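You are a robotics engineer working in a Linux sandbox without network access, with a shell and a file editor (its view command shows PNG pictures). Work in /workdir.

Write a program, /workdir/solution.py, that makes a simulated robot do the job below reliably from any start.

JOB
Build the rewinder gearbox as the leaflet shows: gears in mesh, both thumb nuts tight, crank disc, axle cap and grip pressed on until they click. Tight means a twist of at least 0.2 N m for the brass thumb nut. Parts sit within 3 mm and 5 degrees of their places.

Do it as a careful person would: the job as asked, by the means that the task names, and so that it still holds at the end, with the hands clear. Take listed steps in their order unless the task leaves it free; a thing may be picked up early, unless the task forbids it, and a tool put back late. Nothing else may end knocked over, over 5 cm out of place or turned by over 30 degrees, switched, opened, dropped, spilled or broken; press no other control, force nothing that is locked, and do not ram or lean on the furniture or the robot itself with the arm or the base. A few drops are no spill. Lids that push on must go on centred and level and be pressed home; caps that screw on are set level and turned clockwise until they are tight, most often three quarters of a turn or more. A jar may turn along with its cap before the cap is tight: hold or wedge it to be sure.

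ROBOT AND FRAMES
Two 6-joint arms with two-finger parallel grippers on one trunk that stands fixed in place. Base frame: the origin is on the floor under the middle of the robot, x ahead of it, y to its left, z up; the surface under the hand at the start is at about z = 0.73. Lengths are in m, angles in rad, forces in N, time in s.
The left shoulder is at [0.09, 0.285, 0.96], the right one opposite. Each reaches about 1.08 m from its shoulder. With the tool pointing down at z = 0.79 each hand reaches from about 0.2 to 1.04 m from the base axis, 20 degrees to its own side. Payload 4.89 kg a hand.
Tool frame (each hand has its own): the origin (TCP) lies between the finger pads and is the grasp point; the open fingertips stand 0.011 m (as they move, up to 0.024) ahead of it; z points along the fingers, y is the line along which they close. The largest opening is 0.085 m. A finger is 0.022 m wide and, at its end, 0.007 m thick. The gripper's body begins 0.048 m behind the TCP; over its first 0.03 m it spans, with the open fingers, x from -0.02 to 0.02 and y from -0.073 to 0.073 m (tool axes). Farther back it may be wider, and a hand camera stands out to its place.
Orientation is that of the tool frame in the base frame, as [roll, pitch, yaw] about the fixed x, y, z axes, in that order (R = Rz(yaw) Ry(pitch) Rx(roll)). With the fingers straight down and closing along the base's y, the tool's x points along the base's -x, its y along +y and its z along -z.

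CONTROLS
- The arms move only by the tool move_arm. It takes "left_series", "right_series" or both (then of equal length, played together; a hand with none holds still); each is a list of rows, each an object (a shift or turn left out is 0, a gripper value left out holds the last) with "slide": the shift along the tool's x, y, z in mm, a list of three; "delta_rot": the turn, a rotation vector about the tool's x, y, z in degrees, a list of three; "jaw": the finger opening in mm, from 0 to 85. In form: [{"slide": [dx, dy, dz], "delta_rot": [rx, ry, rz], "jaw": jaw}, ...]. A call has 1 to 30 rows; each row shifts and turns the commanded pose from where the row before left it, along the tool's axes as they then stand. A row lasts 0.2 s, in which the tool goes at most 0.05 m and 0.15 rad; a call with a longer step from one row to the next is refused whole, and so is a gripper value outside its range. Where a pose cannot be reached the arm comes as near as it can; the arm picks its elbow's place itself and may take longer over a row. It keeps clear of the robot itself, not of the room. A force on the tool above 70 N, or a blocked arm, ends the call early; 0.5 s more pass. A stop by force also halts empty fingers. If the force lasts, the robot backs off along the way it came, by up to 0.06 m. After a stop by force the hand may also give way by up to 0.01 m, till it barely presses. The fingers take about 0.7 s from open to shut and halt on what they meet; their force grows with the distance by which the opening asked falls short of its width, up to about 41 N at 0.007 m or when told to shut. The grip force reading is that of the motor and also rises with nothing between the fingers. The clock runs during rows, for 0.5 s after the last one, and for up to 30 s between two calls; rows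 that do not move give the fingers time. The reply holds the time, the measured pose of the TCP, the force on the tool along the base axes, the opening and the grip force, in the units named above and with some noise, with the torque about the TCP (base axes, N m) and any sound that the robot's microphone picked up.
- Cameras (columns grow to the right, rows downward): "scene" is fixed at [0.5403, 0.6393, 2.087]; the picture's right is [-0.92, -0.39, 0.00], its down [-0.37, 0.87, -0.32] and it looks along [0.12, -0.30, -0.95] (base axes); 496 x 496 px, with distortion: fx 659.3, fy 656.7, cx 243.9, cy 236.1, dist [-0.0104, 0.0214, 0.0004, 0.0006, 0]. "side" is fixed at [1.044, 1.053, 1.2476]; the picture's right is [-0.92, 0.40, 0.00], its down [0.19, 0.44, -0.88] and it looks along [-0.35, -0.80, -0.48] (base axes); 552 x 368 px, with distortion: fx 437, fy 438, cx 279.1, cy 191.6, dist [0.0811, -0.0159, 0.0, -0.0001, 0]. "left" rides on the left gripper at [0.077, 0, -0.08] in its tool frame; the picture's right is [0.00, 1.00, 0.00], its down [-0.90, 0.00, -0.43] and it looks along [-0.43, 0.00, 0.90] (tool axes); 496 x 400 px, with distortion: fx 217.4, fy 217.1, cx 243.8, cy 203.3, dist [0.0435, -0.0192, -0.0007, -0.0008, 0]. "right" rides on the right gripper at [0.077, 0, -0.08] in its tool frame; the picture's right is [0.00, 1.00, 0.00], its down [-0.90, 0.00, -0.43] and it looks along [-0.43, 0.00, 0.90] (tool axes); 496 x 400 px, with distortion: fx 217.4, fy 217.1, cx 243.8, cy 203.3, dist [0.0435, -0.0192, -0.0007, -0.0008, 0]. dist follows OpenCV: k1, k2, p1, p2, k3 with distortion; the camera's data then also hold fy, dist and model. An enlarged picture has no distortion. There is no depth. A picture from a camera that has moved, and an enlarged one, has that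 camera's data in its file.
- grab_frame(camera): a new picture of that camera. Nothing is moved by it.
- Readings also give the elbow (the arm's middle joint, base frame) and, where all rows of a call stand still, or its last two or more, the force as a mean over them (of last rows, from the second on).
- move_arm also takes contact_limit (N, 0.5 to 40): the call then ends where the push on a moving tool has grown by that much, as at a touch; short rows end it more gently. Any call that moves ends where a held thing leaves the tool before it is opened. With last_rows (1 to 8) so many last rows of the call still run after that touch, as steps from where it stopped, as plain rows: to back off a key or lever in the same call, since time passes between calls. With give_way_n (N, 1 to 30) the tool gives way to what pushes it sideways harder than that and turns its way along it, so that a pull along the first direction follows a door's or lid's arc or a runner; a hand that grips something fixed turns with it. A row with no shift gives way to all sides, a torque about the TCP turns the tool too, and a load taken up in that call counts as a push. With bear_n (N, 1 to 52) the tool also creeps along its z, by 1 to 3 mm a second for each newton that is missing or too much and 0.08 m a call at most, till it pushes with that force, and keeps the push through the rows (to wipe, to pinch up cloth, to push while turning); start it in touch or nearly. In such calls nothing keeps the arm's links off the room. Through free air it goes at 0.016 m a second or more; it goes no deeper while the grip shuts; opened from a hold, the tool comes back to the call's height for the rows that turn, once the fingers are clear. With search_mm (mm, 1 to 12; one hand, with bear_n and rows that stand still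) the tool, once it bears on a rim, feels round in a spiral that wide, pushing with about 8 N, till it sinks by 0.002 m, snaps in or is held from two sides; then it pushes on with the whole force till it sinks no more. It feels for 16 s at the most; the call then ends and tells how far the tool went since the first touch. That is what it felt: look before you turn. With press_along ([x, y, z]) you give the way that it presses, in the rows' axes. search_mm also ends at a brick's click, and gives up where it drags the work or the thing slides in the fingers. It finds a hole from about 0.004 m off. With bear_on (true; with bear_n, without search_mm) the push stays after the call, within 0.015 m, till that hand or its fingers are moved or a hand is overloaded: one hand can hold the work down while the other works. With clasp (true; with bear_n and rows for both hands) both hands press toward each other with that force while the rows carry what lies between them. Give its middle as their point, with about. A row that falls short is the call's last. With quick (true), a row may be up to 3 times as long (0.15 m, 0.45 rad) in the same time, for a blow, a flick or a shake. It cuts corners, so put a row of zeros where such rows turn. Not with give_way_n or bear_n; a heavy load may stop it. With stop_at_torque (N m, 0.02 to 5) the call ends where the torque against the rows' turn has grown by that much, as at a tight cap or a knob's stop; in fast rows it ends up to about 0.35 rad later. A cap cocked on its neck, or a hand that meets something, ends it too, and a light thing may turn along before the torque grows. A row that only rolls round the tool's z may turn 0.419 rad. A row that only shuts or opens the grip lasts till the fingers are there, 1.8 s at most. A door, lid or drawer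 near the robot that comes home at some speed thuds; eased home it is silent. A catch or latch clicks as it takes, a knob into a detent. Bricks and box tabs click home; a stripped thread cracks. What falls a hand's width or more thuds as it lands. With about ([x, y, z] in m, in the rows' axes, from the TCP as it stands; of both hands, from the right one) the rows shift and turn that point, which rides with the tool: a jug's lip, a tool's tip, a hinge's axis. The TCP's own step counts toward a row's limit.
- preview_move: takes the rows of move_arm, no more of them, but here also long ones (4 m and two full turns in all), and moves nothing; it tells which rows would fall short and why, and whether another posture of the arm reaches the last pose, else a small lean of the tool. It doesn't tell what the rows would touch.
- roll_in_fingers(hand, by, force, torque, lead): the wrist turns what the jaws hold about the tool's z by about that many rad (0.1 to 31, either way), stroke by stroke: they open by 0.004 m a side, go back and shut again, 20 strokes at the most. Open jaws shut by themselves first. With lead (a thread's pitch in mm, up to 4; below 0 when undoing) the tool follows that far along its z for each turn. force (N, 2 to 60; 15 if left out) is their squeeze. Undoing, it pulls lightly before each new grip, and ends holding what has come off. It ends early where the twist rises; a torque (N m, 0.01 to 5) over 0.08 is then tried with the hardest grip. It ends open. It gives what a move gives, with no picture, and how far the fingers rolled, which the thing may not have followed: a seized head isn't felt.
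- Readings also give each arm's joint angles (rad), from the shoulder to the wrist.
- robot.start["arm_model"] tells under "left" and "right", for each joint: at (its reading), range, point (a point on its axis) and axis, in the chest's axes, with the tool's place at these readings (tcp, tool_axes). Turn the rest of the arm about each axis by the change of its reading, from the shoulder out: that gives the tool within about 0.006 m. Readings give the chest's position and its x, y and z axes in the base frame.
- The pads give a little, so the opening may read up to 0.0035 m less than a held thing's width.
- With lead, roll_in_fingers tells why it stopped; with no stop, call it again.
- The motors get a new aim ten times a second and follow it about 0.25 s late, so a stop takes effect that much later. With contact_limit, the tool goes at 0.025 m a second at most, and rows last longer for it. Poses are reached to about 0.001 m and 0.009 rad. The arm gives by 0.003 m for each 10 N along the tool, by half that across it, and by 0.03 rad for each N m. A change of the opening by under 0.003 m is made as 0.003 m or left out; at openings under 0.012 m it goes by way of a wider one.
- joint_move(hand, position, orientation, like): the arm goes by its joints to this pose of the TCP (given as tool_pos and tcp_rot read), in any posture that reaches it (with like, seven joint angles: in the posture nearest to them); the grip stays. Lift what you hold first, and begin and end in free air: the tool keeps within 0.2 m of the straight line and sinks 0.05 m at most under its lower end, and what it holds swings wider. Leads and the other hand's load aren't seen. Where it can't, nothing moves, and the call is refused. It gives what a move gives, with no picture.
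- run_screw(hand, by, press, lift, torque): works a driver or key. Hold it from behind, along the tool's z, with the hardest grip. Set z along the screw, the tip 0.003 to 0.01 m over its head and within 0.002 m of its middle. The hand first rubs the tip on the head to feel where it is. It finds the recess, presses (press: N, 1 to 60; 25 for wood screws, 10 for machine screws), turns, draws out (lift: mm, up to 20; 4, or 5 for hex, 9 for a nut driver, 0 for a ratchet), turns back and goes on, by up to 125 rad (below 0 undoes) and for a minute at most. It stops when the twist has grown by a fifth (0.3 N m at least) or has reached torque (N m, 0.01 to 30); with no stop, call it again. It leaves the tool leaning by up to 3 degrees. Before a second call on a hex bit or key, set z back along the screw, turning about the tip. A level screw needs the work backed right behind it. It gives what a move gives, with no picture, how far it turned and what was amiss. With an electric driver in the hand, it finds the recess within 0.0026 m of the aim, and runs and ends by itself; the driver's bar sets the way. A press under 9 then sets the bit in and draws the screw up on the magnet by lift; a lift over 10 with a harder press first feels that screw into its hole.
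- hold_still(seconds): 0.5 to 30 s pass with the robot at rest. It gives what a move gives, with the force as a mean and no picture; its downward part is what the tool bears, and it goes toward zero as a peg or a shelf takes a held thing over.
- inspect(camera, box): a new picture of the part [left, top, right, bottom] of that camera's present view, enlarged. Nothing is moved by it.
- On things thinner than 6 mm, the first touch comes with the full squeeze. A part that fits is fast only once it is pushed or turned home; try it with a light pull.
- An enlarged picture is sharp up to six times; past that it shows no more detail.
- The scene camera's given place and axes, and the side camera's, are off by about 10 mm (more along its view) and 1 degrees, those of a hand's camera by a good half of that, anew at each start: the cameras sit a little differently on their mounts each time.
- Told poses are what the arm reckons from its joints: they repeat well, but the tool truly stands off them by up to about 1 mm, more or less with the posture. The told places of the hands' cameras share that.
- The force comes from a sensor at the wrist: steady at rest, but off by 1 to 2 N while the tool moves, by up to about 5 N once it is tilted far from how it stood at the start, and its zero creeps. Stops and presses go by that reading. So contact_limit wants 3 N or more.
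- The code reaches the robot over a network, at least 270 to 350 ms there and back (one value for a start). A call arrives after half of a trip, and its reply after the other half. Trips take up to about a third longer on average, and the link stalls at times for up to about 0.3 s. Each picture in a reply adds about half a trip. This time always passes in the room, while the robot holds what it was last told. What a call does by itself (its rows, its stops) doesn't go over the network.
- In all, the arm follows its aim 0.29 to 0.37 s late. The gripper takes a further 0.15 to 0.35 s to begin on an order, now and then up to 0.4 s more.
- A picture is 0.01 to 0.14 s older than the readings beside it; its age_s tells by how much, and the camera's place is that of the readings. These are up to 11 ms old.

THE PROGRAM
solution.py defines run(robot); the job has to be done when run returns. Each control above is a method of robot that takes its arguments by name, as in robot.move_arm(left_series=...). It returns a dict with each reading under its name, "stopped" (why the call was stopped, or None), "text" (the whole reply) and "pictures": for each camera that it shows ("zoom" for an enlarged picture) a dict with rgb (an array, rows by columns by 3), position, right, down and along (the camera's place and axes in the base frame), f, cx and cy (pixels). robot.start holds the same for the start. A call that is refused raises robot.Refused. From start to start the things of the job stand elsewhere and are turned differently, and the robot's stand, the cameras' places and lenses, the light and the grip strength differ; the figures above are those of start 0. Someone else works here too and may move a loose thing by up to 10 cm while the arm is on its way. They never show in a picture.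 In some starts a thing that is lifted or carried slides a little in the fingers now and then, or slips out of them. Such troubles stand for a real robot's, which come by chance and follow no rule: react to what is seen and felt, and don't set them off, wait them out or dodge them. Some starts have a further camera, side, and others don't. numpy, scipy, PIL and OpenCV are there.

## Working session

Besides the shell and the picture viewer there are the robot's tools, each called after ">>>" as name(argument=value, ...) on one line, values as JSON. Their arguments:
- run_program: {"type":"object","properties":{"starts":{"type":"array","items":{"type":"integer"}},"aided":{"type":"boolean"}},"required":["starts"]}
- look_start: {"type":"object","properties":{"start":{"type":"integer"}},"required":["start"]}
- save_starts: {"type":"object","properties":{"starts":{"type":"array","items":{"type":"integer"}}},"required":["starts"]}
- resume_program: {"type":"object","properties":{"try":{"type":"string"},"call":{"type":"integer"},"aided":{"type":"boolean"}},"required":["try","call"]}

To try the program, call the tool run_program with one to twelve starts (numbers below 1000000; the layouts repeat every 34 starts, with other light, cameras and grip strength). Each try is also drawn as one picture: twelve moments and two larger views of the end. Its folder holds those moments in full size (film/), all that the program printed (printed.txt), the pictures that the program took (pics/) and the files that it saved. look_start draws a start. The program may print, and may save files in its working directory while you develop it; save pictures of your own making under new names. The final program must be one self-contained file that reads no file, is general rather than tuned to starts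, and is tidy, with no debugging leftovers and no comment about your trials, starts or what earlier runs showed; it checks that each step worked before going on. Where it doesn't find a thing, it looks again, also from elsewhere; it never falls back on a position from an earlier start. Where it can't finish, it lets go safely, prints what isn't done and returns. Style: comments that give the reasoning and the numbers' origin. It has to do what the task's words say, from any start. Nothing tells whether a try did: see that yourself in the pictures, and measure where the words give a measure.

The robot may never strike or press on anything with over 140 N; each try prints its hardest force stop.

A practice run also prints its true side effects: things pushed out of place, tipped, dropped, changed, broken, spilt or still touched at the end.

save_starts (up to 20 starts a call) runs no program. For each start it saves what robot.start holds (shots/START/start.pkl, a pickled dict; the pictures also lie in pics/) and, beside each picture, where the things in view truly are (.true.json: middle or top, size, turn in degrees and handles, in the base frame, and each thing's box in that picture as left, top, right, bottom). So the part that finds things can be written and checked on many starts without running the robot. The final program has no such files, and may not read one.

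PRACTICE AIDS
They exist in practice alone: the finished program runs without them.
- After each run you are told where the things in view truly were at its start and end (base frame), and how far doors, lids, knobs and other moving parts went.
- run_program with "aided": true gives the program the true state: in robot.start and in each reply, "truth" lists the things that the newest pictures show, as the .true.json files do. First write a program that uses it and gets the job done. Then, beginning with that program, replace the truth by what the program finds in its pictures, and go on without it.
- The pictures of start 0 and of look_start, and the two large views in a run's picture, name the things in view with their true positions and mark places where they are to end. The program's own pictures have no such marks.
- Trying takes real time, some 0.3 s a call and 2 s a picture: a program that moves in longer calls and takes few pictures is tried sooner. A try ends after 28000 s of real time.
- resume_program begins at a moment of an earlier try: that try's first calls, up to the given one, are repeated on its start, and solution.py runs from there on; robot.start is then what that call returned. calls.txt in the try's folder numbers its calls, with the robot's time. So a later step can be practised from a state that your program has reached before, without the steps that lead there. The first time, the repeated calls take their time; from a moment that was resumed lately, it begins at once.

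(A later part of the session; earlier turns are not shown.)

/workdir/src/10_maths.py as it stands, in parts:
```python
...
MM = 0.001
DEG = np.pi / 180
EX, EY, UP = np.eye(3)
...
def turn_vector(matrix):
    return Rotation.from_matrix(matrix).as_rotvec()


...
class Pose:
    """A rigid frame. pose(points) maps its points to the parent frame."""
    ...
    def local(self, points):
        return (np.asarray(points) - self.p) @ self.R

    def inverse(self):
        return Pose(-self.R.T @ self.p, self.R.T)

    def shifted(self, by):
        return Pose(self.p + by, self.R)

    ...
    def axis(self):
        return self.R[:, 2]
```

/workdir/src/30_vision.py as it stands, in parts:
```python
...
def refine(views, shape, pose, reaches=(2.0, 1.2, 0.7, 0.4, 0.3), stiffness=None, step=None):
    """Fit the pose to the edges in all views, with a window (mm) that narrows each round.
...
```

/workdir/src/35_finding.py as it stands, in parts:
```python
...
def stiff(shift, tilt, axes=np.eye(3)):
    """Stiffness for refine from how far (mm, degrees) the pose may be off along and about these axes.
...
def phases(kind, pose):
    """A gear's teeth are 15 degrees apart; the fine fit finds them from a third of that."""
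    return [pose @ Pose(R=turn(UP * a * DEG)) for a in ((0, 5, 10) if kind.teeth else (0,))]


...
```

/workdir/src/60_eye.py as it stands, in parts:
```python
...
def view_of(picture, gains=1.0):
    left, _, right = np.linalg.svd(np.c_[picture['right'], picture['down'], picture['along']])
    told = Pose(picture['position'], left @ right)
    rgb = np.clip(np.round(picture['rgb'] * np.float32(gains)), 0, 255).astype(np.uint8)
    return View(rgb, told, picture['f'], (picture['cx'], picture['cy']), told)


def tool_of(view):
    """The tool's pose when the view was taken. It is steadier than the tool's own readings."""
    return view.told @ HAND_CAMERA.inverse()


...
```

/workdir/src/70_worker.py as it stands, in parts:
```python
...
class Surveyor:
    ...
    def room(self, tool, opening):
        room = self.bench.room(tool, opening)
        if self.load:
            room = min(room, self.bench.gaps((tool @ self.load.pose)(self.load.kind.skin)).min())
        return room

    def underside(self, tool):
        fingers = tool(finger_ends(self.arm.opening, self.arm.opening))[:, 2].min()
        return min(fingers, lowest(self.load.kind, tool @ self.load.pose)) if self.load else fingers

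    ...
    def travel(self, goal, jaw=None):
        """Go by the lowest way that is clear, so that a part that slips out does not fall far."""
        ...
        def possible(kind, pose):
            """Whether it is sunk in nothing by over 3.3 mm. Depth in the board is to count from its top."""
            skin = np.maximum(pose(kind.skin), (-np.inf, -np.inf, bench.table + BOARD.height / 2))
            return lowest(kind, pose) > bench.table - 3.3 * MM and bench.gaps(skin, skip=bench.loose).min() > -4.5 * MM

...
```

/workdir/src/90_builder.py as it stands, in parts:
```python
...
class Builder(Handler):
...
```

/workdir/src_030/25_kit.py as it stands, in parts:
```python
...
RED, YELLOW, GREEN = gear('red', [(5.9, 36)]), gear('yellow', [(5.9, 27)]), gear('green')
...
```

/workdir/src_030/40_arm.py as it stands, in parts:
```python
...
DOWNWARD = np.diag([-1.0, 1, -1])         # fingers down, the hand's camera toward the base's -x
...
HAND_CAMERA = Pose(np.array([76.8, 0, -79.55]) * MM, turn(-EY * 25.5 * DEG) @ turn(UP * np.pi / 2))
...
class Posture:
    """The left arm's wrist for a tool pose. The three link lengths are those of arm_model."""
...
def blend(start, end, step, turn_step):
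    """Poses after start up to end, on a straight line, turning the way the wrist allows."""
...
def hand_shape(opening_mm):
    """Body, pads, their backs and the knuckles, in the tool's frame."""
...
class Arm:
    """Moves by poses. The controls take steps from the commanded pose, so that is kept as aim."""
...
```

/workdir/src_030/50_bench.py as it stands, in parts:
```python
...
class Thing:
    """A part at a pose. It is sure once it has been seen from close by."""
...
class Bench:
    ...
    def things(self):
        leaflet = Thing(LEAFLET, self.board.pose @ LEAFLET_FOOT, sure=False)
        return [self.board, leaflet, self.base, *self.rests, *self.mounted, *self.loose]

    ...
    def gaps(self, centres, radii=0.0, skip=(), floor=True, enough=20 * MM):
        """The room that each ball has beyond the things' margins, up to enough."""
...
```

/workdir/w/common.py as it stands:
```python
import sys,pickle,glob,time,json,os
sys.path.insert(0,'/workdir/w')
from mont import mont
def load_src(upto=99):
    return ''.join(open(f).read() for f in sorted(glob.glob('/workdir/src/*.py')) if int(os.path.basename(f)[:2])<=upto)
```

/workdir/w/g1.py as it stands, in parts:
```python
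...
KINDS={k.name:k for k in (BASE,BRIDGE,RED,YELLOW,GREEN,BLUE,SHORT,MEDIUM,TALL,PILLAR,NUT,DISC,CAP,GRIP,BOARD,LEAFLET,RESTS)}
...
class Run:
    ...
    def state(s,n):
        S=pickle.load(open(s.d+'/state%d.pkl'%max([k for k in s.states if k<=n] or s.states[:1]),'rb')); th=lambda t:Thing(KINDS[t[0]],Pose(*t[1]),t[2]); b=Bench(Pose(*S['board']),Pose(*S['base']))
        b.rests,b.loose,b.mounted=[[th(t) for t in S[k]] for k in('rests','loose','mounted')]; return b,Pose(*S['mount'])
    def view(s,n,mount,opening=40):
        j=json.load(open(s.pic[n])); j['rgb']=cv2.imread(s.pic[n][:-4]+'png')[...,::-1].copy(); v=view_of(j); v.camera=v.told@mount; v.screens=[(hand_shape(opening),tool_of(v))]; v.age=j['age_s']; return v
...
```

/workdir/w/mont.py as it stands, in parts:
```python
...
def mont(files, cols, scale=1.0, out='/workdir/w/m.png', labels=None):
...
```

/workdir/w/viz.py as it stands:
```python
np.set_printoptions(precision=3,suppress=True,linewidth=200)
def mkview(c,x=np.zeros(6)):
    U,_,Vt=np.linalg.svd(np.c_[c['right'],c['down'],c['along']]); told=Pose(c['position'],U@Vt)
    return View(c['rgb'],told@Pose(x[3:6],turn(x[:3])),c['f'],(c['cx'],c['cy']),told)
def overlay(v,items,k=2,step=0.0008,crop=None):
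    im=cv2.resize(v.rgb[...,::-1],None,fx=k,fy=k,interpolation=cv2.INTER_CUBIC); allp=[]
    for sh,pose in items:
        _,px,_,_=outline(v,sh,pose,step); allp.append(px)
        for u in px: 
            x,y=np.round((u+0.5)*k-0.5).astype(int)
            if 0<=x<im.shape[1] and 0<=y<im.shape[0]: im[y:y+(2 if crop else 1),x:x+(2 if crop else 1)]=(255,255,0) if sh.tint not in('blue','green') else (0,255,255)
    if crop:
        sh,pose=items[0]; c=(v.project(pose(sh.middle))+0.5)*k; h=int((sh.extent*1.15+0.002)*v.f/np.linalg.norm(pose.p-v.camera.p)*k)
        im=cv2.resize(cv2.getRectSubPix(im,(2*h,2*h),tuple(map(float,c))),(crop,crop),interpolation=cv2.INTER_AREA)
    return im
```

View /tmp/m.png

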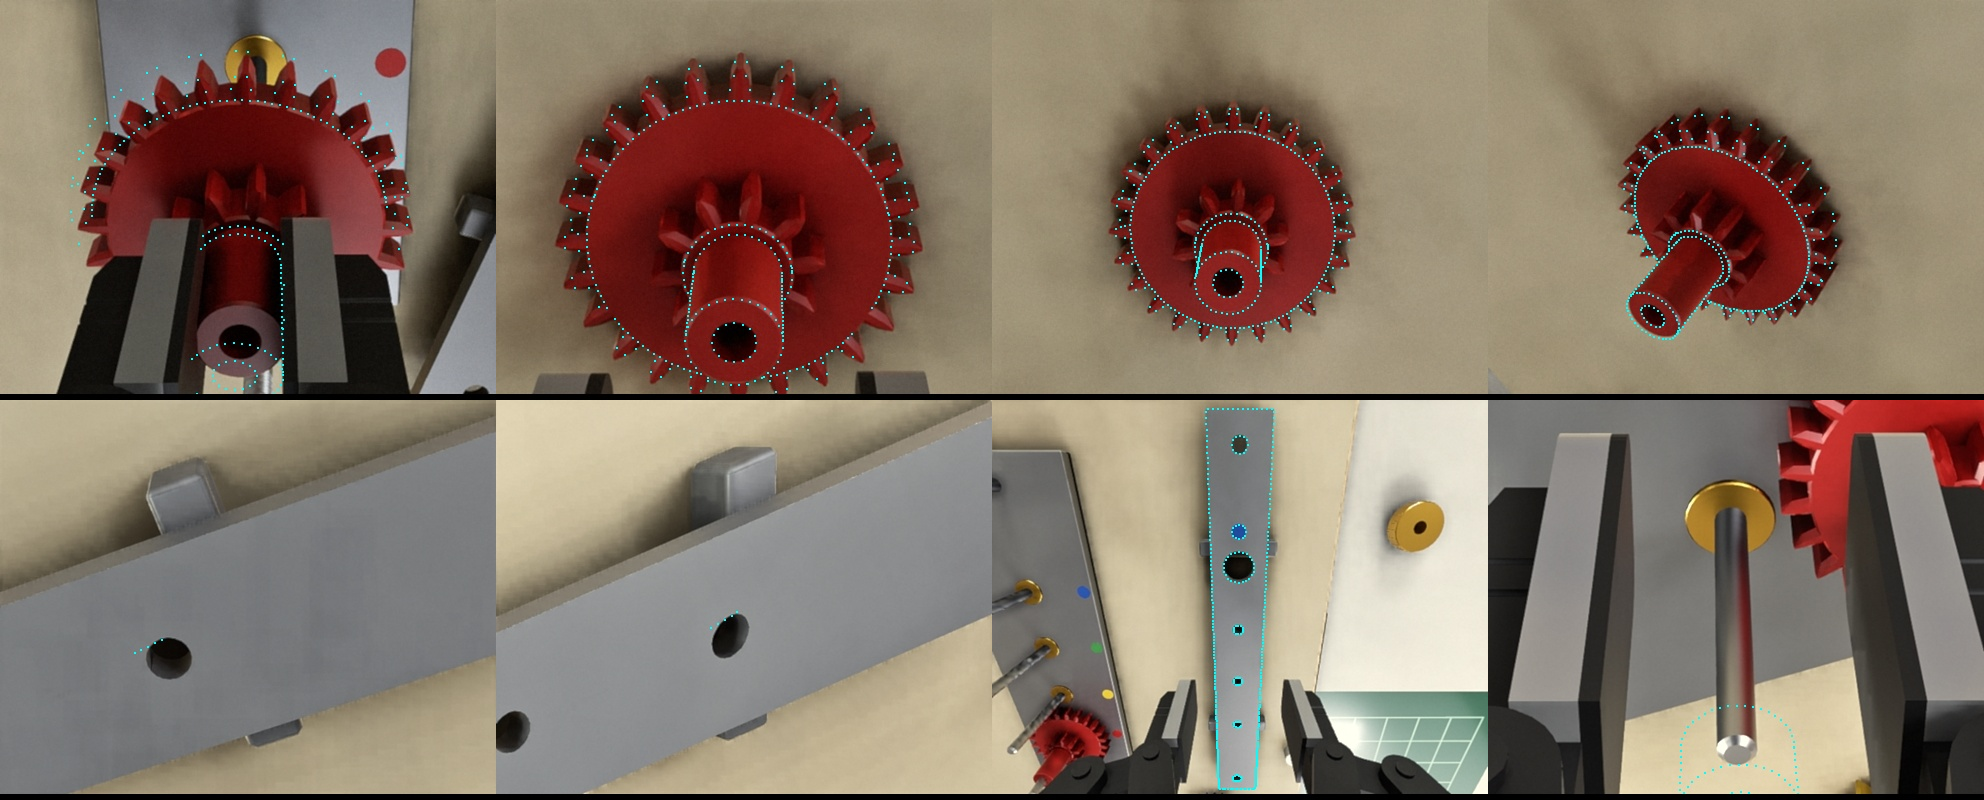

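```bash
cd /workdir && cat > w/n1.py <<'EOF'
import sys; sys.path.insert(0,'w')
from g1 import *
def load(name,n):
    S=pickle.load(open('runs/%s/state%d.pkl'%(name,n),'rb')); goal,jaw,opening=pickle.load(open('runs/%s/noway%d.pkl'%(name,n),'rb'))
    w=Builder.__new__(Builder); th=lambda t:Thing(KINDS[t[0]],Pose(*t[1]),t[2]); b=w.bench=Bench(Pose(*S['board']),Pose(*S['base']))
    b.rests,b.loose,b.mounted=[[th(t) for t in S[k]] for k in('rests','loose','mounted')]
    w.arm=Arm.__new__(Arm); w.arm.aim=Pose(*S['aim']); w.arm.opening=opening; w.load=S['load'] and th(S['load'])
    w.arm.go=lambda *r,**k:print('GO',[p.p*1e3 for p in r])
    return w,Pose(*goal),jaw
def why(w,route,openings):
    start, goal = w.arm.aim, route[-1]
    path = [pose for a, b in zip([start] + route, route) for pose in blend(a, b, 12 * MM, 0.1)]
    for i,pose in enumerate(path):
        climbs = [w.underside(end) - MM + 0.6 * np.linalg.norm((pose.p - end.p)[:2]) for end in (start, goal)]
        P=Posture(pose)
        if not P.possible(-0.002): return 'posture %d/%d %.3f %.2f %.2f'%(i,len(path),P.stretch,P.roll,P.inward)
        if w.underside(pose) < min(w.bench.top + 43 * MM, *climbs): return 'low %d/%d'%(i,len(path))
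    for opening in openings:
        ends = [(end, w.room(end, opening)) for end in (start, goal)]
        for i,pose in enumerate(path):
            need = min(12 * MM, *(room - MM + 0.15 * np.linalg.norm(pose.p - end.p) for end, room in ends))
            if w.room(pose, opening) < need:
                k=min(w.bench.things(),key=lambda t:min(w.bench.room(pose,opening,skip=[x for x in w.bench.things() if x is not t],floor=False), w.bench.gaps((pose@w.load.pose)(w.load.kind.skin),skip=[x for x in w.bench.things() if x is not t],floor=False).min() if w.load else 1))
                return 'room %d/%d %.1f<%.1f %s hand %.1f'%(i,len(path),w.room(pose,opening)*1e3,need*1e3,k.kind.name,w.bench.room(pose,opening)*1e3)
if __name__=='__main__':
  for name,n in(('031_start47',170),('031_start47',172),('031_start35',128)):
    w,goal,jaw=load(name,n); print(name,w.arm.aim.p*1e3,w.arm.aim.axis,'->',goal.p*1e3,goal.axis,jaw,w.arm.opening,'rolls',Posture(w.arm.aim).roll,Posture(goal).roll,'stretch',Posture(w.arm.aim).stretch,Posture(goal).stretch, 'board',w.bench.board.pose.local(goal.p)*1e3)
    w.is_clear=lambda r,o:print('  ',why(w,r,o))
    try: w.travel(goal,jaw)
    except Trouble: pass
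EOF
python3 w/n1.py
```

```text
031_start47 [744.16 295.06 800.12] [-0. -0. -1.] -> [677.8   59.3  790.94] [ 0.  0. -1.] None 0.0281 rolls 0.771694286828313 2.7755575615628914e-16 stretch 0.5884790828531842 0.6071261042176035 board [229.86  25.29  62.32]
   low 0/21
   room 9/24 -1.3<12.0 base hand 19.1
   room 9/24 -1.3<12.0 base hand 19.1
   room 12/28 0.1<12.0 base hand 20.0
   room 12/28 0.1<12.0 base hand 20.0
   room 32/34 8.0<8.5 pillar hand 20.0
   room 32/34 8.0<8.5 pillar hand 20.0
   room 38/40 8.0<8.6 pillar hand 20.0
   room 38/40 8.0<8.6 pillar hand 20.0
   room 48/50 8.0<8.6 pillar hand 20.0
   room 48/50 8.0<8.6 pillar hand 20.0
   room 64/66 8.0<8.6 pillar hand 20.0
   room 64/66 8.0<8.6 pillar hand 20.0
   room 67/69 8.0<8.5 pillar hand 20.0
   room 67/69 8.0<8.5 pillar hand 20.0
   room 70/72 8.0<8.6 pillar hand 20.0
   room 70/72 8.0<8.6 pillar hand 20.0
   room 77/79 8.0<8.6 pillar hand 20.0
   room 77/79 8.0<8.6 pillar hand 20.0
031_start47 [744.5 295.2 799.9] [-0. -0. -1.] -> [677.8   59.3  790.94] [ 0.  0. -1.] None 0.0281 rolls 0.7720432936905224 2.7755575615628914e-16 stretch 0.5891188427400066 0.6071261042176035 board [229.86  25.29  62.32]
   low 0/21
   room 9/24 -1.4<12.0 base hand 18.9
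   room 9/24 -1.4<12.0 base hand 18.9
   room 12/28 -0.0<12.0 base hand 20.0
   room 12/28 -0.1<12.0 base hand 20.0
   room 32/34 8.0<8.5 pillar hand 20.0
   room 32/34 8.0<8.5 pillar hand 20.0
   room 38/40 8.0<8.6 pillar hand 20.0
   room 38/40 8.0<8.6 pillar hand 20.0
   room 48/50 8.0<8.6 pillar hand 20.0
   room 48/50 8.0<8.6 pillar hand 20.0
   room 64/66 8.0<8.6 pillar hand 20.0
   room 64/66 8.0<8.6 pillar hand 20.0
   room 67/69 8.0<8.5 pillar hand 20.0
   room 67/69 8.0<8.5 pillar hand 20.0
   room 70/72 8.0<8.6 pillar hand 20.0
   room 70/72 8.0<8.6 pillar hand 20.0
   room 77/79 8.0<8.6 pillar hand 20.0
   room 77/79 8.0<8.6 pillar hand 20.0
031_start35 [851.73  60.62 901.78] [-0.  0. -1.] -> [907.68  82.18 799.98] [-0. -0. -1.] 0.085 0.0256 rolls -2.4994501179850435 1.0168706966265286 stretch 0.7810939590385361 0.8067966366071477 board [-5.48 20.06 70.1 ]
   room 18/36 11.4<12.0 base hand 11.4
   room 24/38 11.0<12.0 base hand 11.0
   room 24/38 11.0<12.0 base hand 11.0
   room 38/41 10.5<12.0 base hand 10.5
   room 38/41 10.5<12.0 base hand 10.5
   room 40/43 9.1<12.0 base hand 9.1
   room 40/43 9.1<12.0 base hand 9.1
   room 43/46 8.1<12.0 base hand 8.1
   room 43/46 8.1<12.0 base hand 8.1
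   room 53/56 6.9<12.0 base hand 6.9
   room 53/56 6.9<12.0 base hand 6.9
   room 84/87 10.5<12.0 base hand 10.5
   room 84/87 10.5<12.0 base hand 10.5
   room 84/87 9.1<12.0 base hand 9.1
   room 84/87 9.1<12.0 base hand 9.1
   room 86/89 8.1<12.0 base hand 8.1
   room 86/89 8.1<12.0 base hand 8.1
   room 93/96 6.9<12.0 base hand 6.9
   room 93/96 6.9<12.0 base hand 6.9
```

```bash
cd /workdir && sed -n 1,28p runs/031_start35/log.txt | cut -c1-150; cat > w/m1.py <<'EOF'
import sys; sys.path.insert(0,'w')
from g1 import *
for d in sorted(glob.glob('runs/031_*')+glob.glob('runs/026_start1')):
    r=Run(os.path.basename(d)); b,m=r.state(0); print(d,m.p*1e3,turn_vector(m.R)/DEG,b.base.pose.p*1e3)
r=Run('031_start35'); b,m=r.state(179)
for n in (179,209,238):
    v=r.view(n,m,12); tool=tool_of(v); taken=tool@Pose((0,0,.0435),DOWNWARD)
    fits=[refine([v],RED,s,(3,2,1.2,.7,.4,.3),stiff((9,9,9),(1,1,9),tool.R)) for dz in(-3,0,3) for dy in(-2,0,2) for s in phases(RED,taken.shifted(UP*dz*MM+tool.R[:,1]*dy*MM))]
    for f in sorted(fits,key=lambda f:-f.score)[:2]: print(n,'%.2f'%f.share,tool.local(f.pose.p)*1e3,f.pose.axis@tool.R/DEG)
EOF
python3 w/m1.py
```

```text
22 28s gains [0.99 1.   1.  ]
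47 71s mount True guess [899.86  99.25 742.  ] -134 got [907.54  82.35 741.88]
51 92s examine bridge sure 0.63/0.78 [815.48 152.83 753.88] tilt 0 low 20.9
55 102s examine thumb nut sure 0.73/0.86 [737.17 226.91 737.01] tilt 0 low 0.7
59 113s examine medium spacer sure 0.84/0.42 [792.54 264.29 739.05] tilt 0 low 0.0
63 131s examine blue gear sure 0.55/0.97 [870.68 337.06 743.83] tilt 0 low 0.3
67 141s examine tall spacer sure 0.79/0.39 [927.24 320.02 755.44] tilt 0 low 11.9
71 159s examine red gear sure 0.58/0.97 [1016.12  385.29  759.77] tilt 0 low 11.8
75 171s examine green gear sure 0.51/0.95 [1101.41  323.57  750.79] tilt 0 low 12.3
79 182s examine short spacer sure 0.86/0.52 [892.78 163.74 746.  ] tilt 0 low 11.5
83 200s examine yellow gear sure 0.54/0.96 [1067.27  107.08  756.24] tilt 0 low 12.7
87 211s examine pillar sure 0.77/0.81 [ 852.06 -145.19  760.91] tilt 0 low 11.9
91 219s examine grip sure 0.70/0.88 [804.71 -97.15 748.37] tilt 90 low 11.8
95 230s examine crank disc sure 0.80/0.99 [638.16  36.84 755.4 ] tilt 0 low 11.7
99 246s examine axle cap sure 0.75/0.93 [591.23 -80.83 749.62] tilt 0 low 13.1
103 262s examine thumb nut sure 0.72/0.88 [ 702.47 -205.85  748.74] tilt 0 low 12.4
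107 271s examine pillar sure 0.62/0.80 [ 798.24 -231.2   749.15] tilt 0 low 0.1
107 271s stock missing []
107 271s === STEP 0 red gear state107
111 276s   base True 0.65 3 [0.04 0.21 0.16] [-0.05  0.1   0.09]
114 290s   feel 39.9 left 0.0 dF [-0.3  0.2 -0.1]
116 294s pick short spacer True 0.87 shift [-0.01  0.13  0.01] tilt 0 lean -0 w 14.0/14.0 [ 0.98 -0.   26.89]
118 302s   feel 26.5 left 1.2 dF [-0.1  0.1  0.6]
120 305s set down [744.12 -30.46 746.39] tilt 0
120 305s base near [ 0.12 -0.17  0.16]
124 312s examine short spacer sure 0.85/0.49 [743.91 -30.5  746.5 ] tilt 0 low 12.0
128 324s   base True 0.81 3 [-0.01  0.01  0.51] [ 0.1  -0.02 -0.01]
128 324s TROUBLE in travel no clear way
runs/026_start1 [-0.08 -3.26 -3.65] [-0.32  0.09  0.27] [907.24  82.37 741.31]
runs/031_start35 [ 4.83 10.95 -7.7 ] [-0.19 -0.58  0.51] [907.54  82.35 741.88]
runs/031_start47 [-3.08 -2.15 -4.86] [0.13 0.21 0.12] [836.17 224.68 740.61]
runs/031_start48 [ 3.52  2.54 -9.88] [-0.18  0.06  0.04] [765.83 294.78 741.51]
runs/031_start49 [ 1.5  -0.18  1.58] [-0.23  0.03  0.48] [730.05 400.7  741.37]
runs/031_start51 [-3.95 -4.33 -5.4 ] [-0.19  0.36  0.19] [801.65 259.55 741.25]
runs/031_start59 [ 1.87  0.36 13.25] [ 0.47  0.07 -0.49] [800.85 259.82 741.21]
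runs/031_start62 [ 5.44 -1.34 -8.7 ] [-0.3  -0.44 -0.28] [730.57 330.44 741.38]
runs/031_start63 [-3.57 -0.26 -1.06] [-0.22 -0.45 -0.3 ] [801.24 259.36 741.66]
runs/031_start64 [-5.26  2.77  3.69] [-0.43 -0.3  -0.26] [742.14 384.77 741.1 ]
runs/031_start65 [-4.77 -3.98  4.33] [-0.26  0.77 -0.58] [835.75 294.74 740.53]
runs/031_start66 [3.35 0.09 8.06] [-0.53  0.32  0.29] [764.81 364.32 740.81]
runs/031_start67 [ 4.33 -0.42 -9.99] [-0.23  0.62 -0.68] [801.17 330.53 741.37]
179 0.62 [-2.38  0.03 40.28] [  0.22   0.04 -57.3 ]
179 0.46 [-2.69 -0.04 41.57] [ -0.35   0.06 -57.29]
209 0.46 [-3.7  -0.02 42.3 ] [ -0.33  -0.02 -57.29]
209 0.43 [-4.01 -0.21 42.84] [ -0.06  -0.29 -57.3 ]
238 0.61 [-2.17  0.07 40.04] [  0.1   -0.03 -57.3 ]
238 0.47 [-2.62  0.04 41.54] [ -0.24  -0.1  -57.3 ]
```

```bash
cd /workdir && cat w/viz.py; cat > w/m2.py <<'EOF'
import sys; sys.path.insert(0,'w')
from g1 import *
ims=[]
for name,n,z in(('031_start35',179,.04335),('031_start35',238,.0439),('031_start62',None,.044),('031_start48',None,.043)):
    r=Run(name)
    if n is None: n=int([l for l in r.log if '  load' in l][0].split()[0])
    b,m=r.state(n); v=r.view(n,m,12); tool=tool_of(v); v.screens=[]
    ims.append(overlay(v,[(RED,tool@Pose((0,0,z),DOWNWARD)),(hand_shape(12),tool)],1))
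    print(name,n,tool.p*1e3,tool.axis,v.age)
r=Run('031_start35'); b,m=r.state(179)
for n in (172,173,174,175,176,177,178):
    if n in r.pic: v=r.view(n,m,12); print(n,tool_of(v).p*1e3,tool_of(v).axis,turn_vector(tool_of(v).R@DOWNWARD.T)/DEG)
mont(ims,2,1.5,'/tmp/m.png')
EOF
python3 w/m2.py; sed -n 165,185p runs/031_start35/calls.txt
```

```text
np.set_printoptions(precision=3,suppress=True,linewidth=200)
def mkview(c,x=np.zeros(6)):
    U,_,Vt=np.linalg.svd(np.c_[c['right'],c['down'],c['along']]); told=Pose(c['position'],U@Vt)
    return View(c['rgb'],told@Pose(x[3:6],turn(x[:3])),c['f'],(c['cx'],c['cy']),told)
def overlay(v,items,k=2,step=0.0008,crop=None):
    im=cv2.resize(v.rgb[...,::-1],None,fx=k,fy=k,interpolation=cv2.INTER_CUBIC); allp=[]
    for sh,pose in items:
        _,px,_,_=outline(v,sh,pose,step); allp.append(px)
        for u in px: 
            x,y=np.round((u+0.5)*k-0.5).astype(int)
            if 0<=x<im.shape[1] and 0<=y<im.shape[0]: im[y:y+(2 if crop else 1),x:x+(2 if crop else 1)]=(255,255,0) if sh.tint not in('blue','green') else (0,255,255)
    if crop:
        sh,pose=items[0]; c=(v.project(pose(sh.middle))+0.5)*k; h=int((sh.extent*1.15+0.002)*v.f/np.linalg.norm(pose.p-v.camera.p)*k)
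        im=cv2.resize(cv2.getRectSubPix(im,(2*h,2*h),tuple(map(float,c))),(crop,crop),interpolation=cv2.INTER_AREA)
    return im
031_start35 179 [896.47 120.19 856.91] [ 0. -0. -1.] 0.042
031_start35 238 [895.97 120.21 856.15] [-0. -0. -1.] 0.027
031_start62 116 [766.72 366.68 857.54] [-0.  0. -1.] 0.019
031_start48 116 [802.33 331.55 856.01] [ 0.    0.01 -1.  ] 0.034
176 [896.48 120.19 857.02] [ 0. -0. -1.] [-0.08 -0.11 62.64]
177 [896.47 120.19 856.91] [ 0. -0. -1.] [-0.08 -0.1  62.64]
178 [896.47 120.19 856.91] [ 0. -0. -1.] [-0.08 -0.1  62.64]
165 399.9 s move_arm
166 400.3 s inspect
167 403.9 s move_arm
168 405.2 s move_arm
169 405.6 s inspect
170 413.5 s move_arm
171 413.8 s inspect
172 416.9 s move_arm
173 418.7 s move_arm
174 420.5 s move_arm
175 426.2 s move_arm
176 426.6 s inspect
177 427.1 s inspect
178 427.6 s inspect
179 428.2 s inspect
180 433.9 s move_arm
181 437.9 s move_arm
182 439.5 s move_arm
183 441.4 s move_arm
184 443.3 s hold_still
185 444.9 s move_arm
```

View /tmp/m.png

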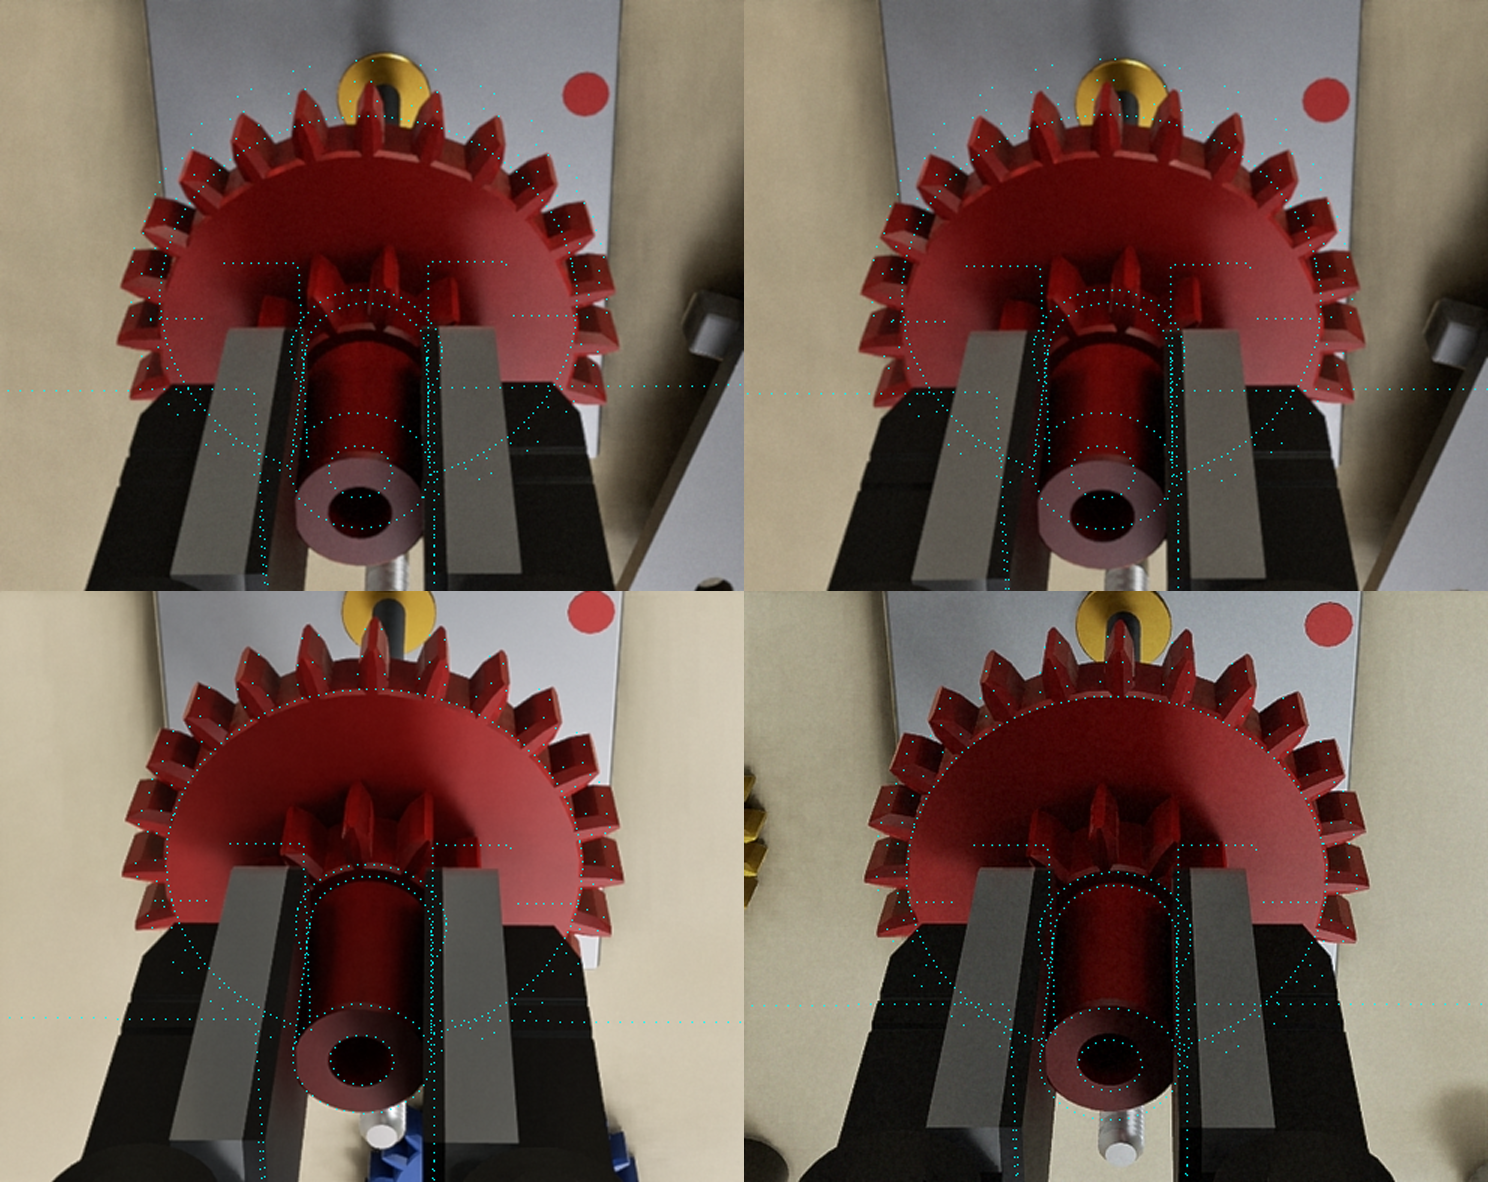

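>>> save_starts(starts=[35,47,48,62,70,71,72,73,74,75,76,77,78,79,80,81,82,83,84,85])

```text
shots/35: start.pkl, pics/000_scene.true.json, pics/000_right.true.json, pics/000_left.true.json, pics/000_side.true.json
shots/47: start.pkl, pics/000_scene.true.json, pics/000_right.true.json, pics/000_left.true.json, pics/000_side.true.json
shots/48: start.pkl, pics/000_scene.true.json, pics/000_right.true.json, pics/000_left.true.json, pics/000_side.true.json
shots/62: start.pkl, pics/000_scene.true.json, pics/000_right.true.json, pics/000_left.true.json, pics/000_side.true.json
shots/70: start.pkl, pics/000_scene.true.json, pics/000_right.true.json, pics/000_left.true.json, pics/000_side.true.json
shots/71: start.pkl, pics/000_scene.true.json, pics/000_right.true.json, pics/000_left.true.json, pics/000_side.true.json
shots/72: start.pkl, pics/000_scene.true.json, pics/000_right.true.json, pics/000_left.true.json, pics/000_side.true.json
shots/73: start.pkl, pics/000_scene.true.json, pics/000_right.true.json, pics/000_left.true.json, pics/000_side.true.json
shots/74: start.pkl, pics/000_scene.true.json, pics/000_right.true.json, pics/000_left.true.json, pics/000_side.true.json
shots/75: start.pkl, pics/000_scene.true.json, pics/000_right.true.json, pics/000_left.true.json, pics/000_side.true.json
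shots/76: start.pkl, pics/000_scene.true.json, pics/000_right.true.json, pics/000_left.true.json, pics/000_side.true.json
shots/77: start.pkl, pics/000_scene.true.json, pics/000_right.true.json, pics/000_left.true.json, pics/000_side.true.json
shots/78: start.pkl, pics/000_scene.true.json, pics/000_right.true.json, pics/000_left.true.json, pics/000_side.true.json
shots/79: start.pkl, pics/000_scene.true.json, pics/000_right.true.json, pics/000_left.true.json, pics/000_side.true.json
shots/80: start.pkl, pics/000_scene.true.json, pics/000_right.true.json, pics/000_left.true.json, pics/000_side.true.json
shots/81: start.pkl, pics/000_scene.true.json, pics/000_right.true.json, pics/000_left.true.json, pics/000_side.true.json
shots/82: start.pkl, pics/000_scene.true.json, pics/000_right.true.json, pics/000_left.true.json, pics/000_side.true.json
shots/83: start.pkl, pics/000_scene.true.json, pics/000_right.true.json, pics/000_left.true.json, pics/000_side.true.json
shots/84: start.pkl, pics/000_scene.true.json, pics/000_right.true.json, pics/000_left.true.json, pics/000_side.true.json
shots/85: start.pkl, pics/000_scene.true.json, pics/000_right.true.json, pics/000_left.true.json, pics/000_side.true.json
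```

```bash
cd /workdir && cat > w/m3.py <<'EOF'
import sys; sys.path.insert(0,'w')
from g1 import *
for f in sorted(glob.glob('shots/*/start.pkl'),key=lambda f:int(f.split('/')[1])):
    s=pickle.load(open(f,'rb')); tool=Pose(s['left_tool_pos'],Rotation.from_euler('xyz',s['left_tcp_rot']).as_matrix())
    v=view_of(s['pictures']['left']); c=tool.inverse()@v.told; sc=s['pictures']['scene']
    m=s['arm_model']['left']
    print(f.split('/')[1],c.p*1e3,turn_vector(HAND_CAMERA.R.T@c.R)/DEG,v.rgb.shape[:2],round(v.f),v.centre,'scene',sc['rgb'].shape[:2],np.array(sc['position']),round(sc['f']),np.array(s['chest position'])*1e3)
EOF
python3 w/m3.py
```

```text
0 [ 77.   -0.2 -79.5] [-0.01  0.11  0.02] (400, 496) 217 [243.8 203.3] scene (496, 496) [0.54 0.64 2.09] 659 [ -0.1   0.  959.8]
1 [ 77.1   -0.29 -79.4 ] [-0.09 -0.06  0.1 ] (400, 496) 217 [243.8 203.3] scene (496, 496) [0.76 0.37 1.75] 528 [ -0.   -0.2 959.9]
2 [ 77.1   0.1 -79.5] [ 0.01  0.03 -0.04] (400, 496) 217 [243.8 203.3] scene (496, 496) [0.34 0.3  1.75] 463 [ -0.1   0.  960.1]
3 [ 76.96  -0.1  -79.75] [-0.12 -0.08 -0.08] (400, 496) 217 [243.8 203.3] scene (496, 496) [0.51 0.49 1.8 ] 570 [ -0.1   0.1 960. ]
4 [ 76.8   -0.21 -79.8 ] [-0.04 -0.03 -0.06] (400, 496) 217 [243.8 203.3] scene (496, 496) [0.56 0.53 1.82] 560 [ -0.    0.  960.1]
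5 [ 76.9  -0.3 -79.3] [-0.02  0.05 -0.01] (400, 496) 217 [243.8 203.3] scene (496, 496) [0.27 0.36 2.07] 683 [  0.1   0.1 960.1]
6 [ 77.2   -0.04 -79.3 ] [-0.02 -0.02  0.11] (400, 496) 217 [243.8 203.3] scene (496, 496) [0.63 0.63 1.73] 574 [ -0.   -0.1 959.7]
7 [ 77.    -0.28 -79.5 ] [ 0.03 -0.12 -0.03] (400, 496) 217 [243.8 203.3] scene (496, 496) [0.48 0.5  1.8 ] 469 [ -0.1  -0.  960. ]
8 [ 77.06  -0.1  -79.55] [-0.02  0.06 -0.03] (400, 496) 217 [243.8 203.3] scene (496, 496) [0.63 0.68 1.7 ] 576 [ -0.   -0.1 960. ]
9 [ 76.6  -0.1 -79.5] [-0.02 -0.04  0.08] (400, 496) 217 [243.8 203.3] scene (496, 496) [0.83 0.2  1.81] 505 [  0.    0.3 960. ]
10 [ 76.8   -0.12 -79.5 ] [-0.05  0.09 -0.01] (400, 496) 217 [243.8 203.3] scene (496, 496) [0.52 0.53 1.78] 574 [  0.1  -0.  960. ]
11 [ 77.1   0.1 -79.9] [-0.01 -0.06 -0.07] (400, 496) 217 [243.8 203.3] scene (496, 496) [0.5  0.68 1.76] 548 [ -0.1  -0.  960.1]
12 [ 77.    -0.31 -79.2 ] [ 0.    0.01 -0.16] (400, 496) 217 [243.8 203.3] scene (496, 496) [0.68 0.68 1.79] 516 [  0.1   0.  960. ]
13 [ 77.    -0.09 -79.8 ] [0.03 0.05 0.01] (400, 496) 217 [243.8 203.3] scene (496, 496) [0.75 0.57 1.72] 580 [ -0.1  -0.  960. ]
14 [ 77.06   0.22 -79.25] [ 0.   -0.   -0.08] (400, 496) 217 [243.8 203.3] scene (496, 496) [0.74 0.47 1.8 ] 534 [ -0.1  -0.  960. ]
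15 [ 76.66  -0.19 -79.75] [0.07 0.03 0.04] (400, 496) 217 [243.8 203.3] scene (496, 496) [0.54 0.61 1.81] 461 [  0.   -0.  960.1]
16 [ 77.    -0.28 -79.6 ] [0.11 0.1  0.13] (400, 496) 217 [243.8 203.3] scene (496, 496) [0.36 0.31 1.74] 510 [ -0.2   0.1 960. ]
17 [ 77.4  -0.2 -79.5] [0.04 0.01 0.01] (400, 496) 217 [243.8 203.3] scene (496, 496) [0.76 0.61 1.75] 504 [  0.  -0. 960.]
18 [ 76.6    0.04 -79.6 ] [-0.05 -0.03 -0.07] (400, 496) 217 [243.8 203.3] scene (496, 496) [0.59 0.45 1.8 ] 466 [  0.    0.1 959.9]
19 [ 77.7   -0.09 -79.8 ] [0.03 0.06 0.03] (400, 496) 217 [243.8 203.3] scene (496, 496) [0.65 0.62 1.74] 523 [  0.1  -0.  960. ]
20 [ 77.2    0.21 -79.6 ] [ 0.02 -0.   -0.09] (400, 496) 217 [243.8 203.3] scene (496, 496) [0.74 0.19 1.8 ] 473 [ -0.    0.1 960. ]
21 [ 77.2   -0.19 -79.4 ] [-0.02  0.07  0.08] (400, 496) 217 [243.8 203.3] scene (496, 496) [0.43 0.36 1.7 ] 540 [  0.   -0.  960.1]
22 [ 76.7    0.02 -79.7 ] [ 0.01 -0.12  0.02] (400, 496) 217 [243.8 203.3] scene (496, 496) [0.63 0.39 1.79] 487 [ -0.2  -0.1 959.8]
23 [ 76.84  -0.18 -79.75] [ 0.11 -0.05 -0.05] (400, 496) 217 [243.8 203.3] scene (496, 496) [0.72 0.21 1.8 ] 473 [ -0.1   0.  960.1]
24 [ 76.96   0.18 -79.85] [ 0.1   0.02 -0.  ] (400, 496) 217 [243.8 203.3] scene (496, 496) [0.7  0.8  1.78] 540 [ -0.    0.1 960. ]
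25 [ 76.66  -0.3  -79.75] [-0.13 -0.01  0.03] (400, 496) 217 [243.8 203.3] scene (496, 496) [0.6  0.46 1.8 ] 588 [  0.3  -0.1 959.9]
26 [ 76.98  -0.05 -79.71] [ 0.1   0.09 -0.08] (400, 496) 217 [243.8 203.3] scene (496, 496) [0.45 0.47 1.78] 522 [  0.    0.1 959.9]
27 [ 77.2   0.2 -79.4] [-0.    0.04  0.16] (400, 496) 217 [243.8 203.3] scene (496, 496) [0.63 0.67 1.78] 482 [  0.1  -0.1 960. ]
28 [ 76.7   0.3 -79.5] [0.03 0.04 0.15] (400, 496) 217 [243.8 203.3] scene (496, 496) [0.79 0.22 1.77] 471 [ -0.1  -0.1 959.9]
29 [ 76.6   -0.03 -79.5 ] [ 0.01 -0.03  0.07] (400, 496) 217 [243.8 203.3] scene (496, 496) [0.56 0.2  1.77] 568 [ -0.3   0.1 960. ]
30 [ 77.    -0.05 -79.6 ] [ 0.04 -0.    0.04] (400, 496) 217 [243.8 203.3] scene (496, 496) [0.68 0.64 1.74] 524 [ -0.2  -0.1 960. ]
31 [ 77.    -0.32 -79.4 ] [-0.01  0.06  0.12] (400, 496) 217 [243.8 203.3] scene (496, 496) [0.69 0.42 1.84] 539 [ -0.1  -0.  960. ]
32 [ 77.3   -0.36 -79.5 ] [-0.06  0.07 -0.  ] (400, 496) 217 [243.8 203.3] scene (496, 496) [0.66 0.7  1.8 ] 592 [  0.    0.2 960.2]
33 [ 76.4  -0.1 -79.6] [ 0.04  0.   -0.01] (400, 496) 217 [243.8 203.3] scene (496, 496) [0.61 0.56 1.8 ] 486 [ -0.   -0.1 960. ]
35 [ 80.2   0.3 -77.7] [-0.04 -0.06 -0.08] (400, 496) 217 [243.8 203.3] scene (496, 496) [0.53 0.17 1.76] 547 [  0.   -0.1 960.2]
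47 [ 77.16   0.28 -79.35] [-0.09 -0.05  0.05] (400, 496) 217 [243.8 203.3] scene (496, 496) [0.8  0.75 2.04] 683 [ -0.2  -0.1 960. ]
48 [ 76.7   -0.48 -80.  ] [-0.01  0.08 -0.01] (400, 496) 217 [243.8 203.3] scene (496, 496) [0.22 0.37 2.05] 683 [  0.   -0.  959.9]
62 [ 76.8    0.01 -79.6 ] [ 0.01  0.01 -0.03] (400, 496) 217 [243.8 203.3] scene (496, 496) [0.61 0.59 1.76] 458 [ -0.1   0.2 960. ]
70 [ 77.2   0.1 -79.9] [0.05 0.03 0.01] (400, 496) 217 [243.8 203.3] scene (496, 496) [0.58 0.76 2.11] 683 [  0.1  -0.  959.9]
71 [ 77.1   -0.09 -79.6 ] [-0.03  0.07  0.06] (400, 496) 217 [243.8 203.3] scene (496, 496) [0.44 0.59 2.15] 640 [ -0.    0.1 960. ]
72 [ 77.1    0.21 -79.7 ] [ 0.03 -0.05  0.12] (400, 496) 217 [243.8 203.3] scene (496, 496) [0.63 0.3  1.8 ] 484 [  0.    0.1 960.1]
73 [ 77.3   -0.32 -79.7 ] [-0.1  -0.02 -0.11] (400, 496) 217 [243.8 203.3] scene (496, 496) [0.53 0.46 1.75] 509 [ -0.1   0.  960.1]
74 [ 77.2    0.68 -79.5 ] [0.1  0.05 0.08] (400, 496) 217 [243.8 203.3] scene (496, 496) [0.37 0.52 2.04] 683 [ -0.2  -0.  960.1]
75 [ 76.7   -0.48 -79.6 ] [ 0.03 -0.06  0.01] (400, 496) 217 [243.8 203.3] scene (496, 496) [0.34 0.34 1.78] 534 [  0.1   0.  960.1]
76 [ 76.7   -0.24 -79.7 ] [ 0.04 -0.01  0.14] (400, 496) 217 [243.8 203.3] scene (496, 496) [0.67 0.28 1.76] 556 [ -0.    0.  960.1]
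77 [ 77.   -0.  -79.6] [-0.02  0.04  0.05] (400, 496) 217 [243.8 203.3] scene (496, 496) [0.4  0.39 2.08] 670 [ -0.2  -0.1 960. ]
78 [ 76.9   -0.15 -79.4 ] [ 0.14 -0.03 -0.06] (400, 496) 217 [243.8 203.3] scene (496, 496) [0.67 0.56 1.84] 585 [ -0.2  -0.1 960.1]
79 [ 76.7   -0.09 -79.6 ] [ 0.13  0.04 -0.04] (400, 496) 217 [243.8 203.3] scene (496, 496) [0.36 0.41 1.77] 594 [ -0.1  -0.3 959.9]
80 [ 76.5   -0.11 -79.5 ] [ 0.04 -0.03  0.  ] (400, 496) 217 [243.8 203.3] scene (496, 496) [0.63 0.69 1.78] 494 [  0.1  -0.  960. ]
81 [ 77.    -0.32 -79.4 ] [0.09 0.03 0.03] (400, 496) 217 [243.8 203.3] scene (496, 496) [0.62 0.45 1.77] 509 [  0.1  -0.1 960. ]
82 [ 77.96  -0.32 -79.24] [ 0.01 -0.05 -0.1 ] (400, 496) 217 [243.8 203.3] scene (496, 496) [0.42 0.41 1.75] 572 [ -0.1   0.1 960.1]
83 [ 75.94  -0.22 -78.35] [0.12 0.1  0.01] (400, 496) 217 [243.8 203.3] scene (496, 496) [0.78 0.51 1.8 ] 439 [ -0.1   0.2 960. ]
84 [ 77.    -0.12 -79.8 ] [ 0.14 -0.1  -0.04] (400, 496) 217 [243.8 203.3] scene (496, 496) [0.75 0.38 1.82] 505 [  0.1   0.  960. ]
85 [ 76.64  -0.4  -79.65] [ 0.07 -0.08 -0.05] (400, 496) 217 [243.8 203.3] scene (496, 496) [0.75 0.62 1.7 ] 479 [ -0.1   0.1 959.9]
```

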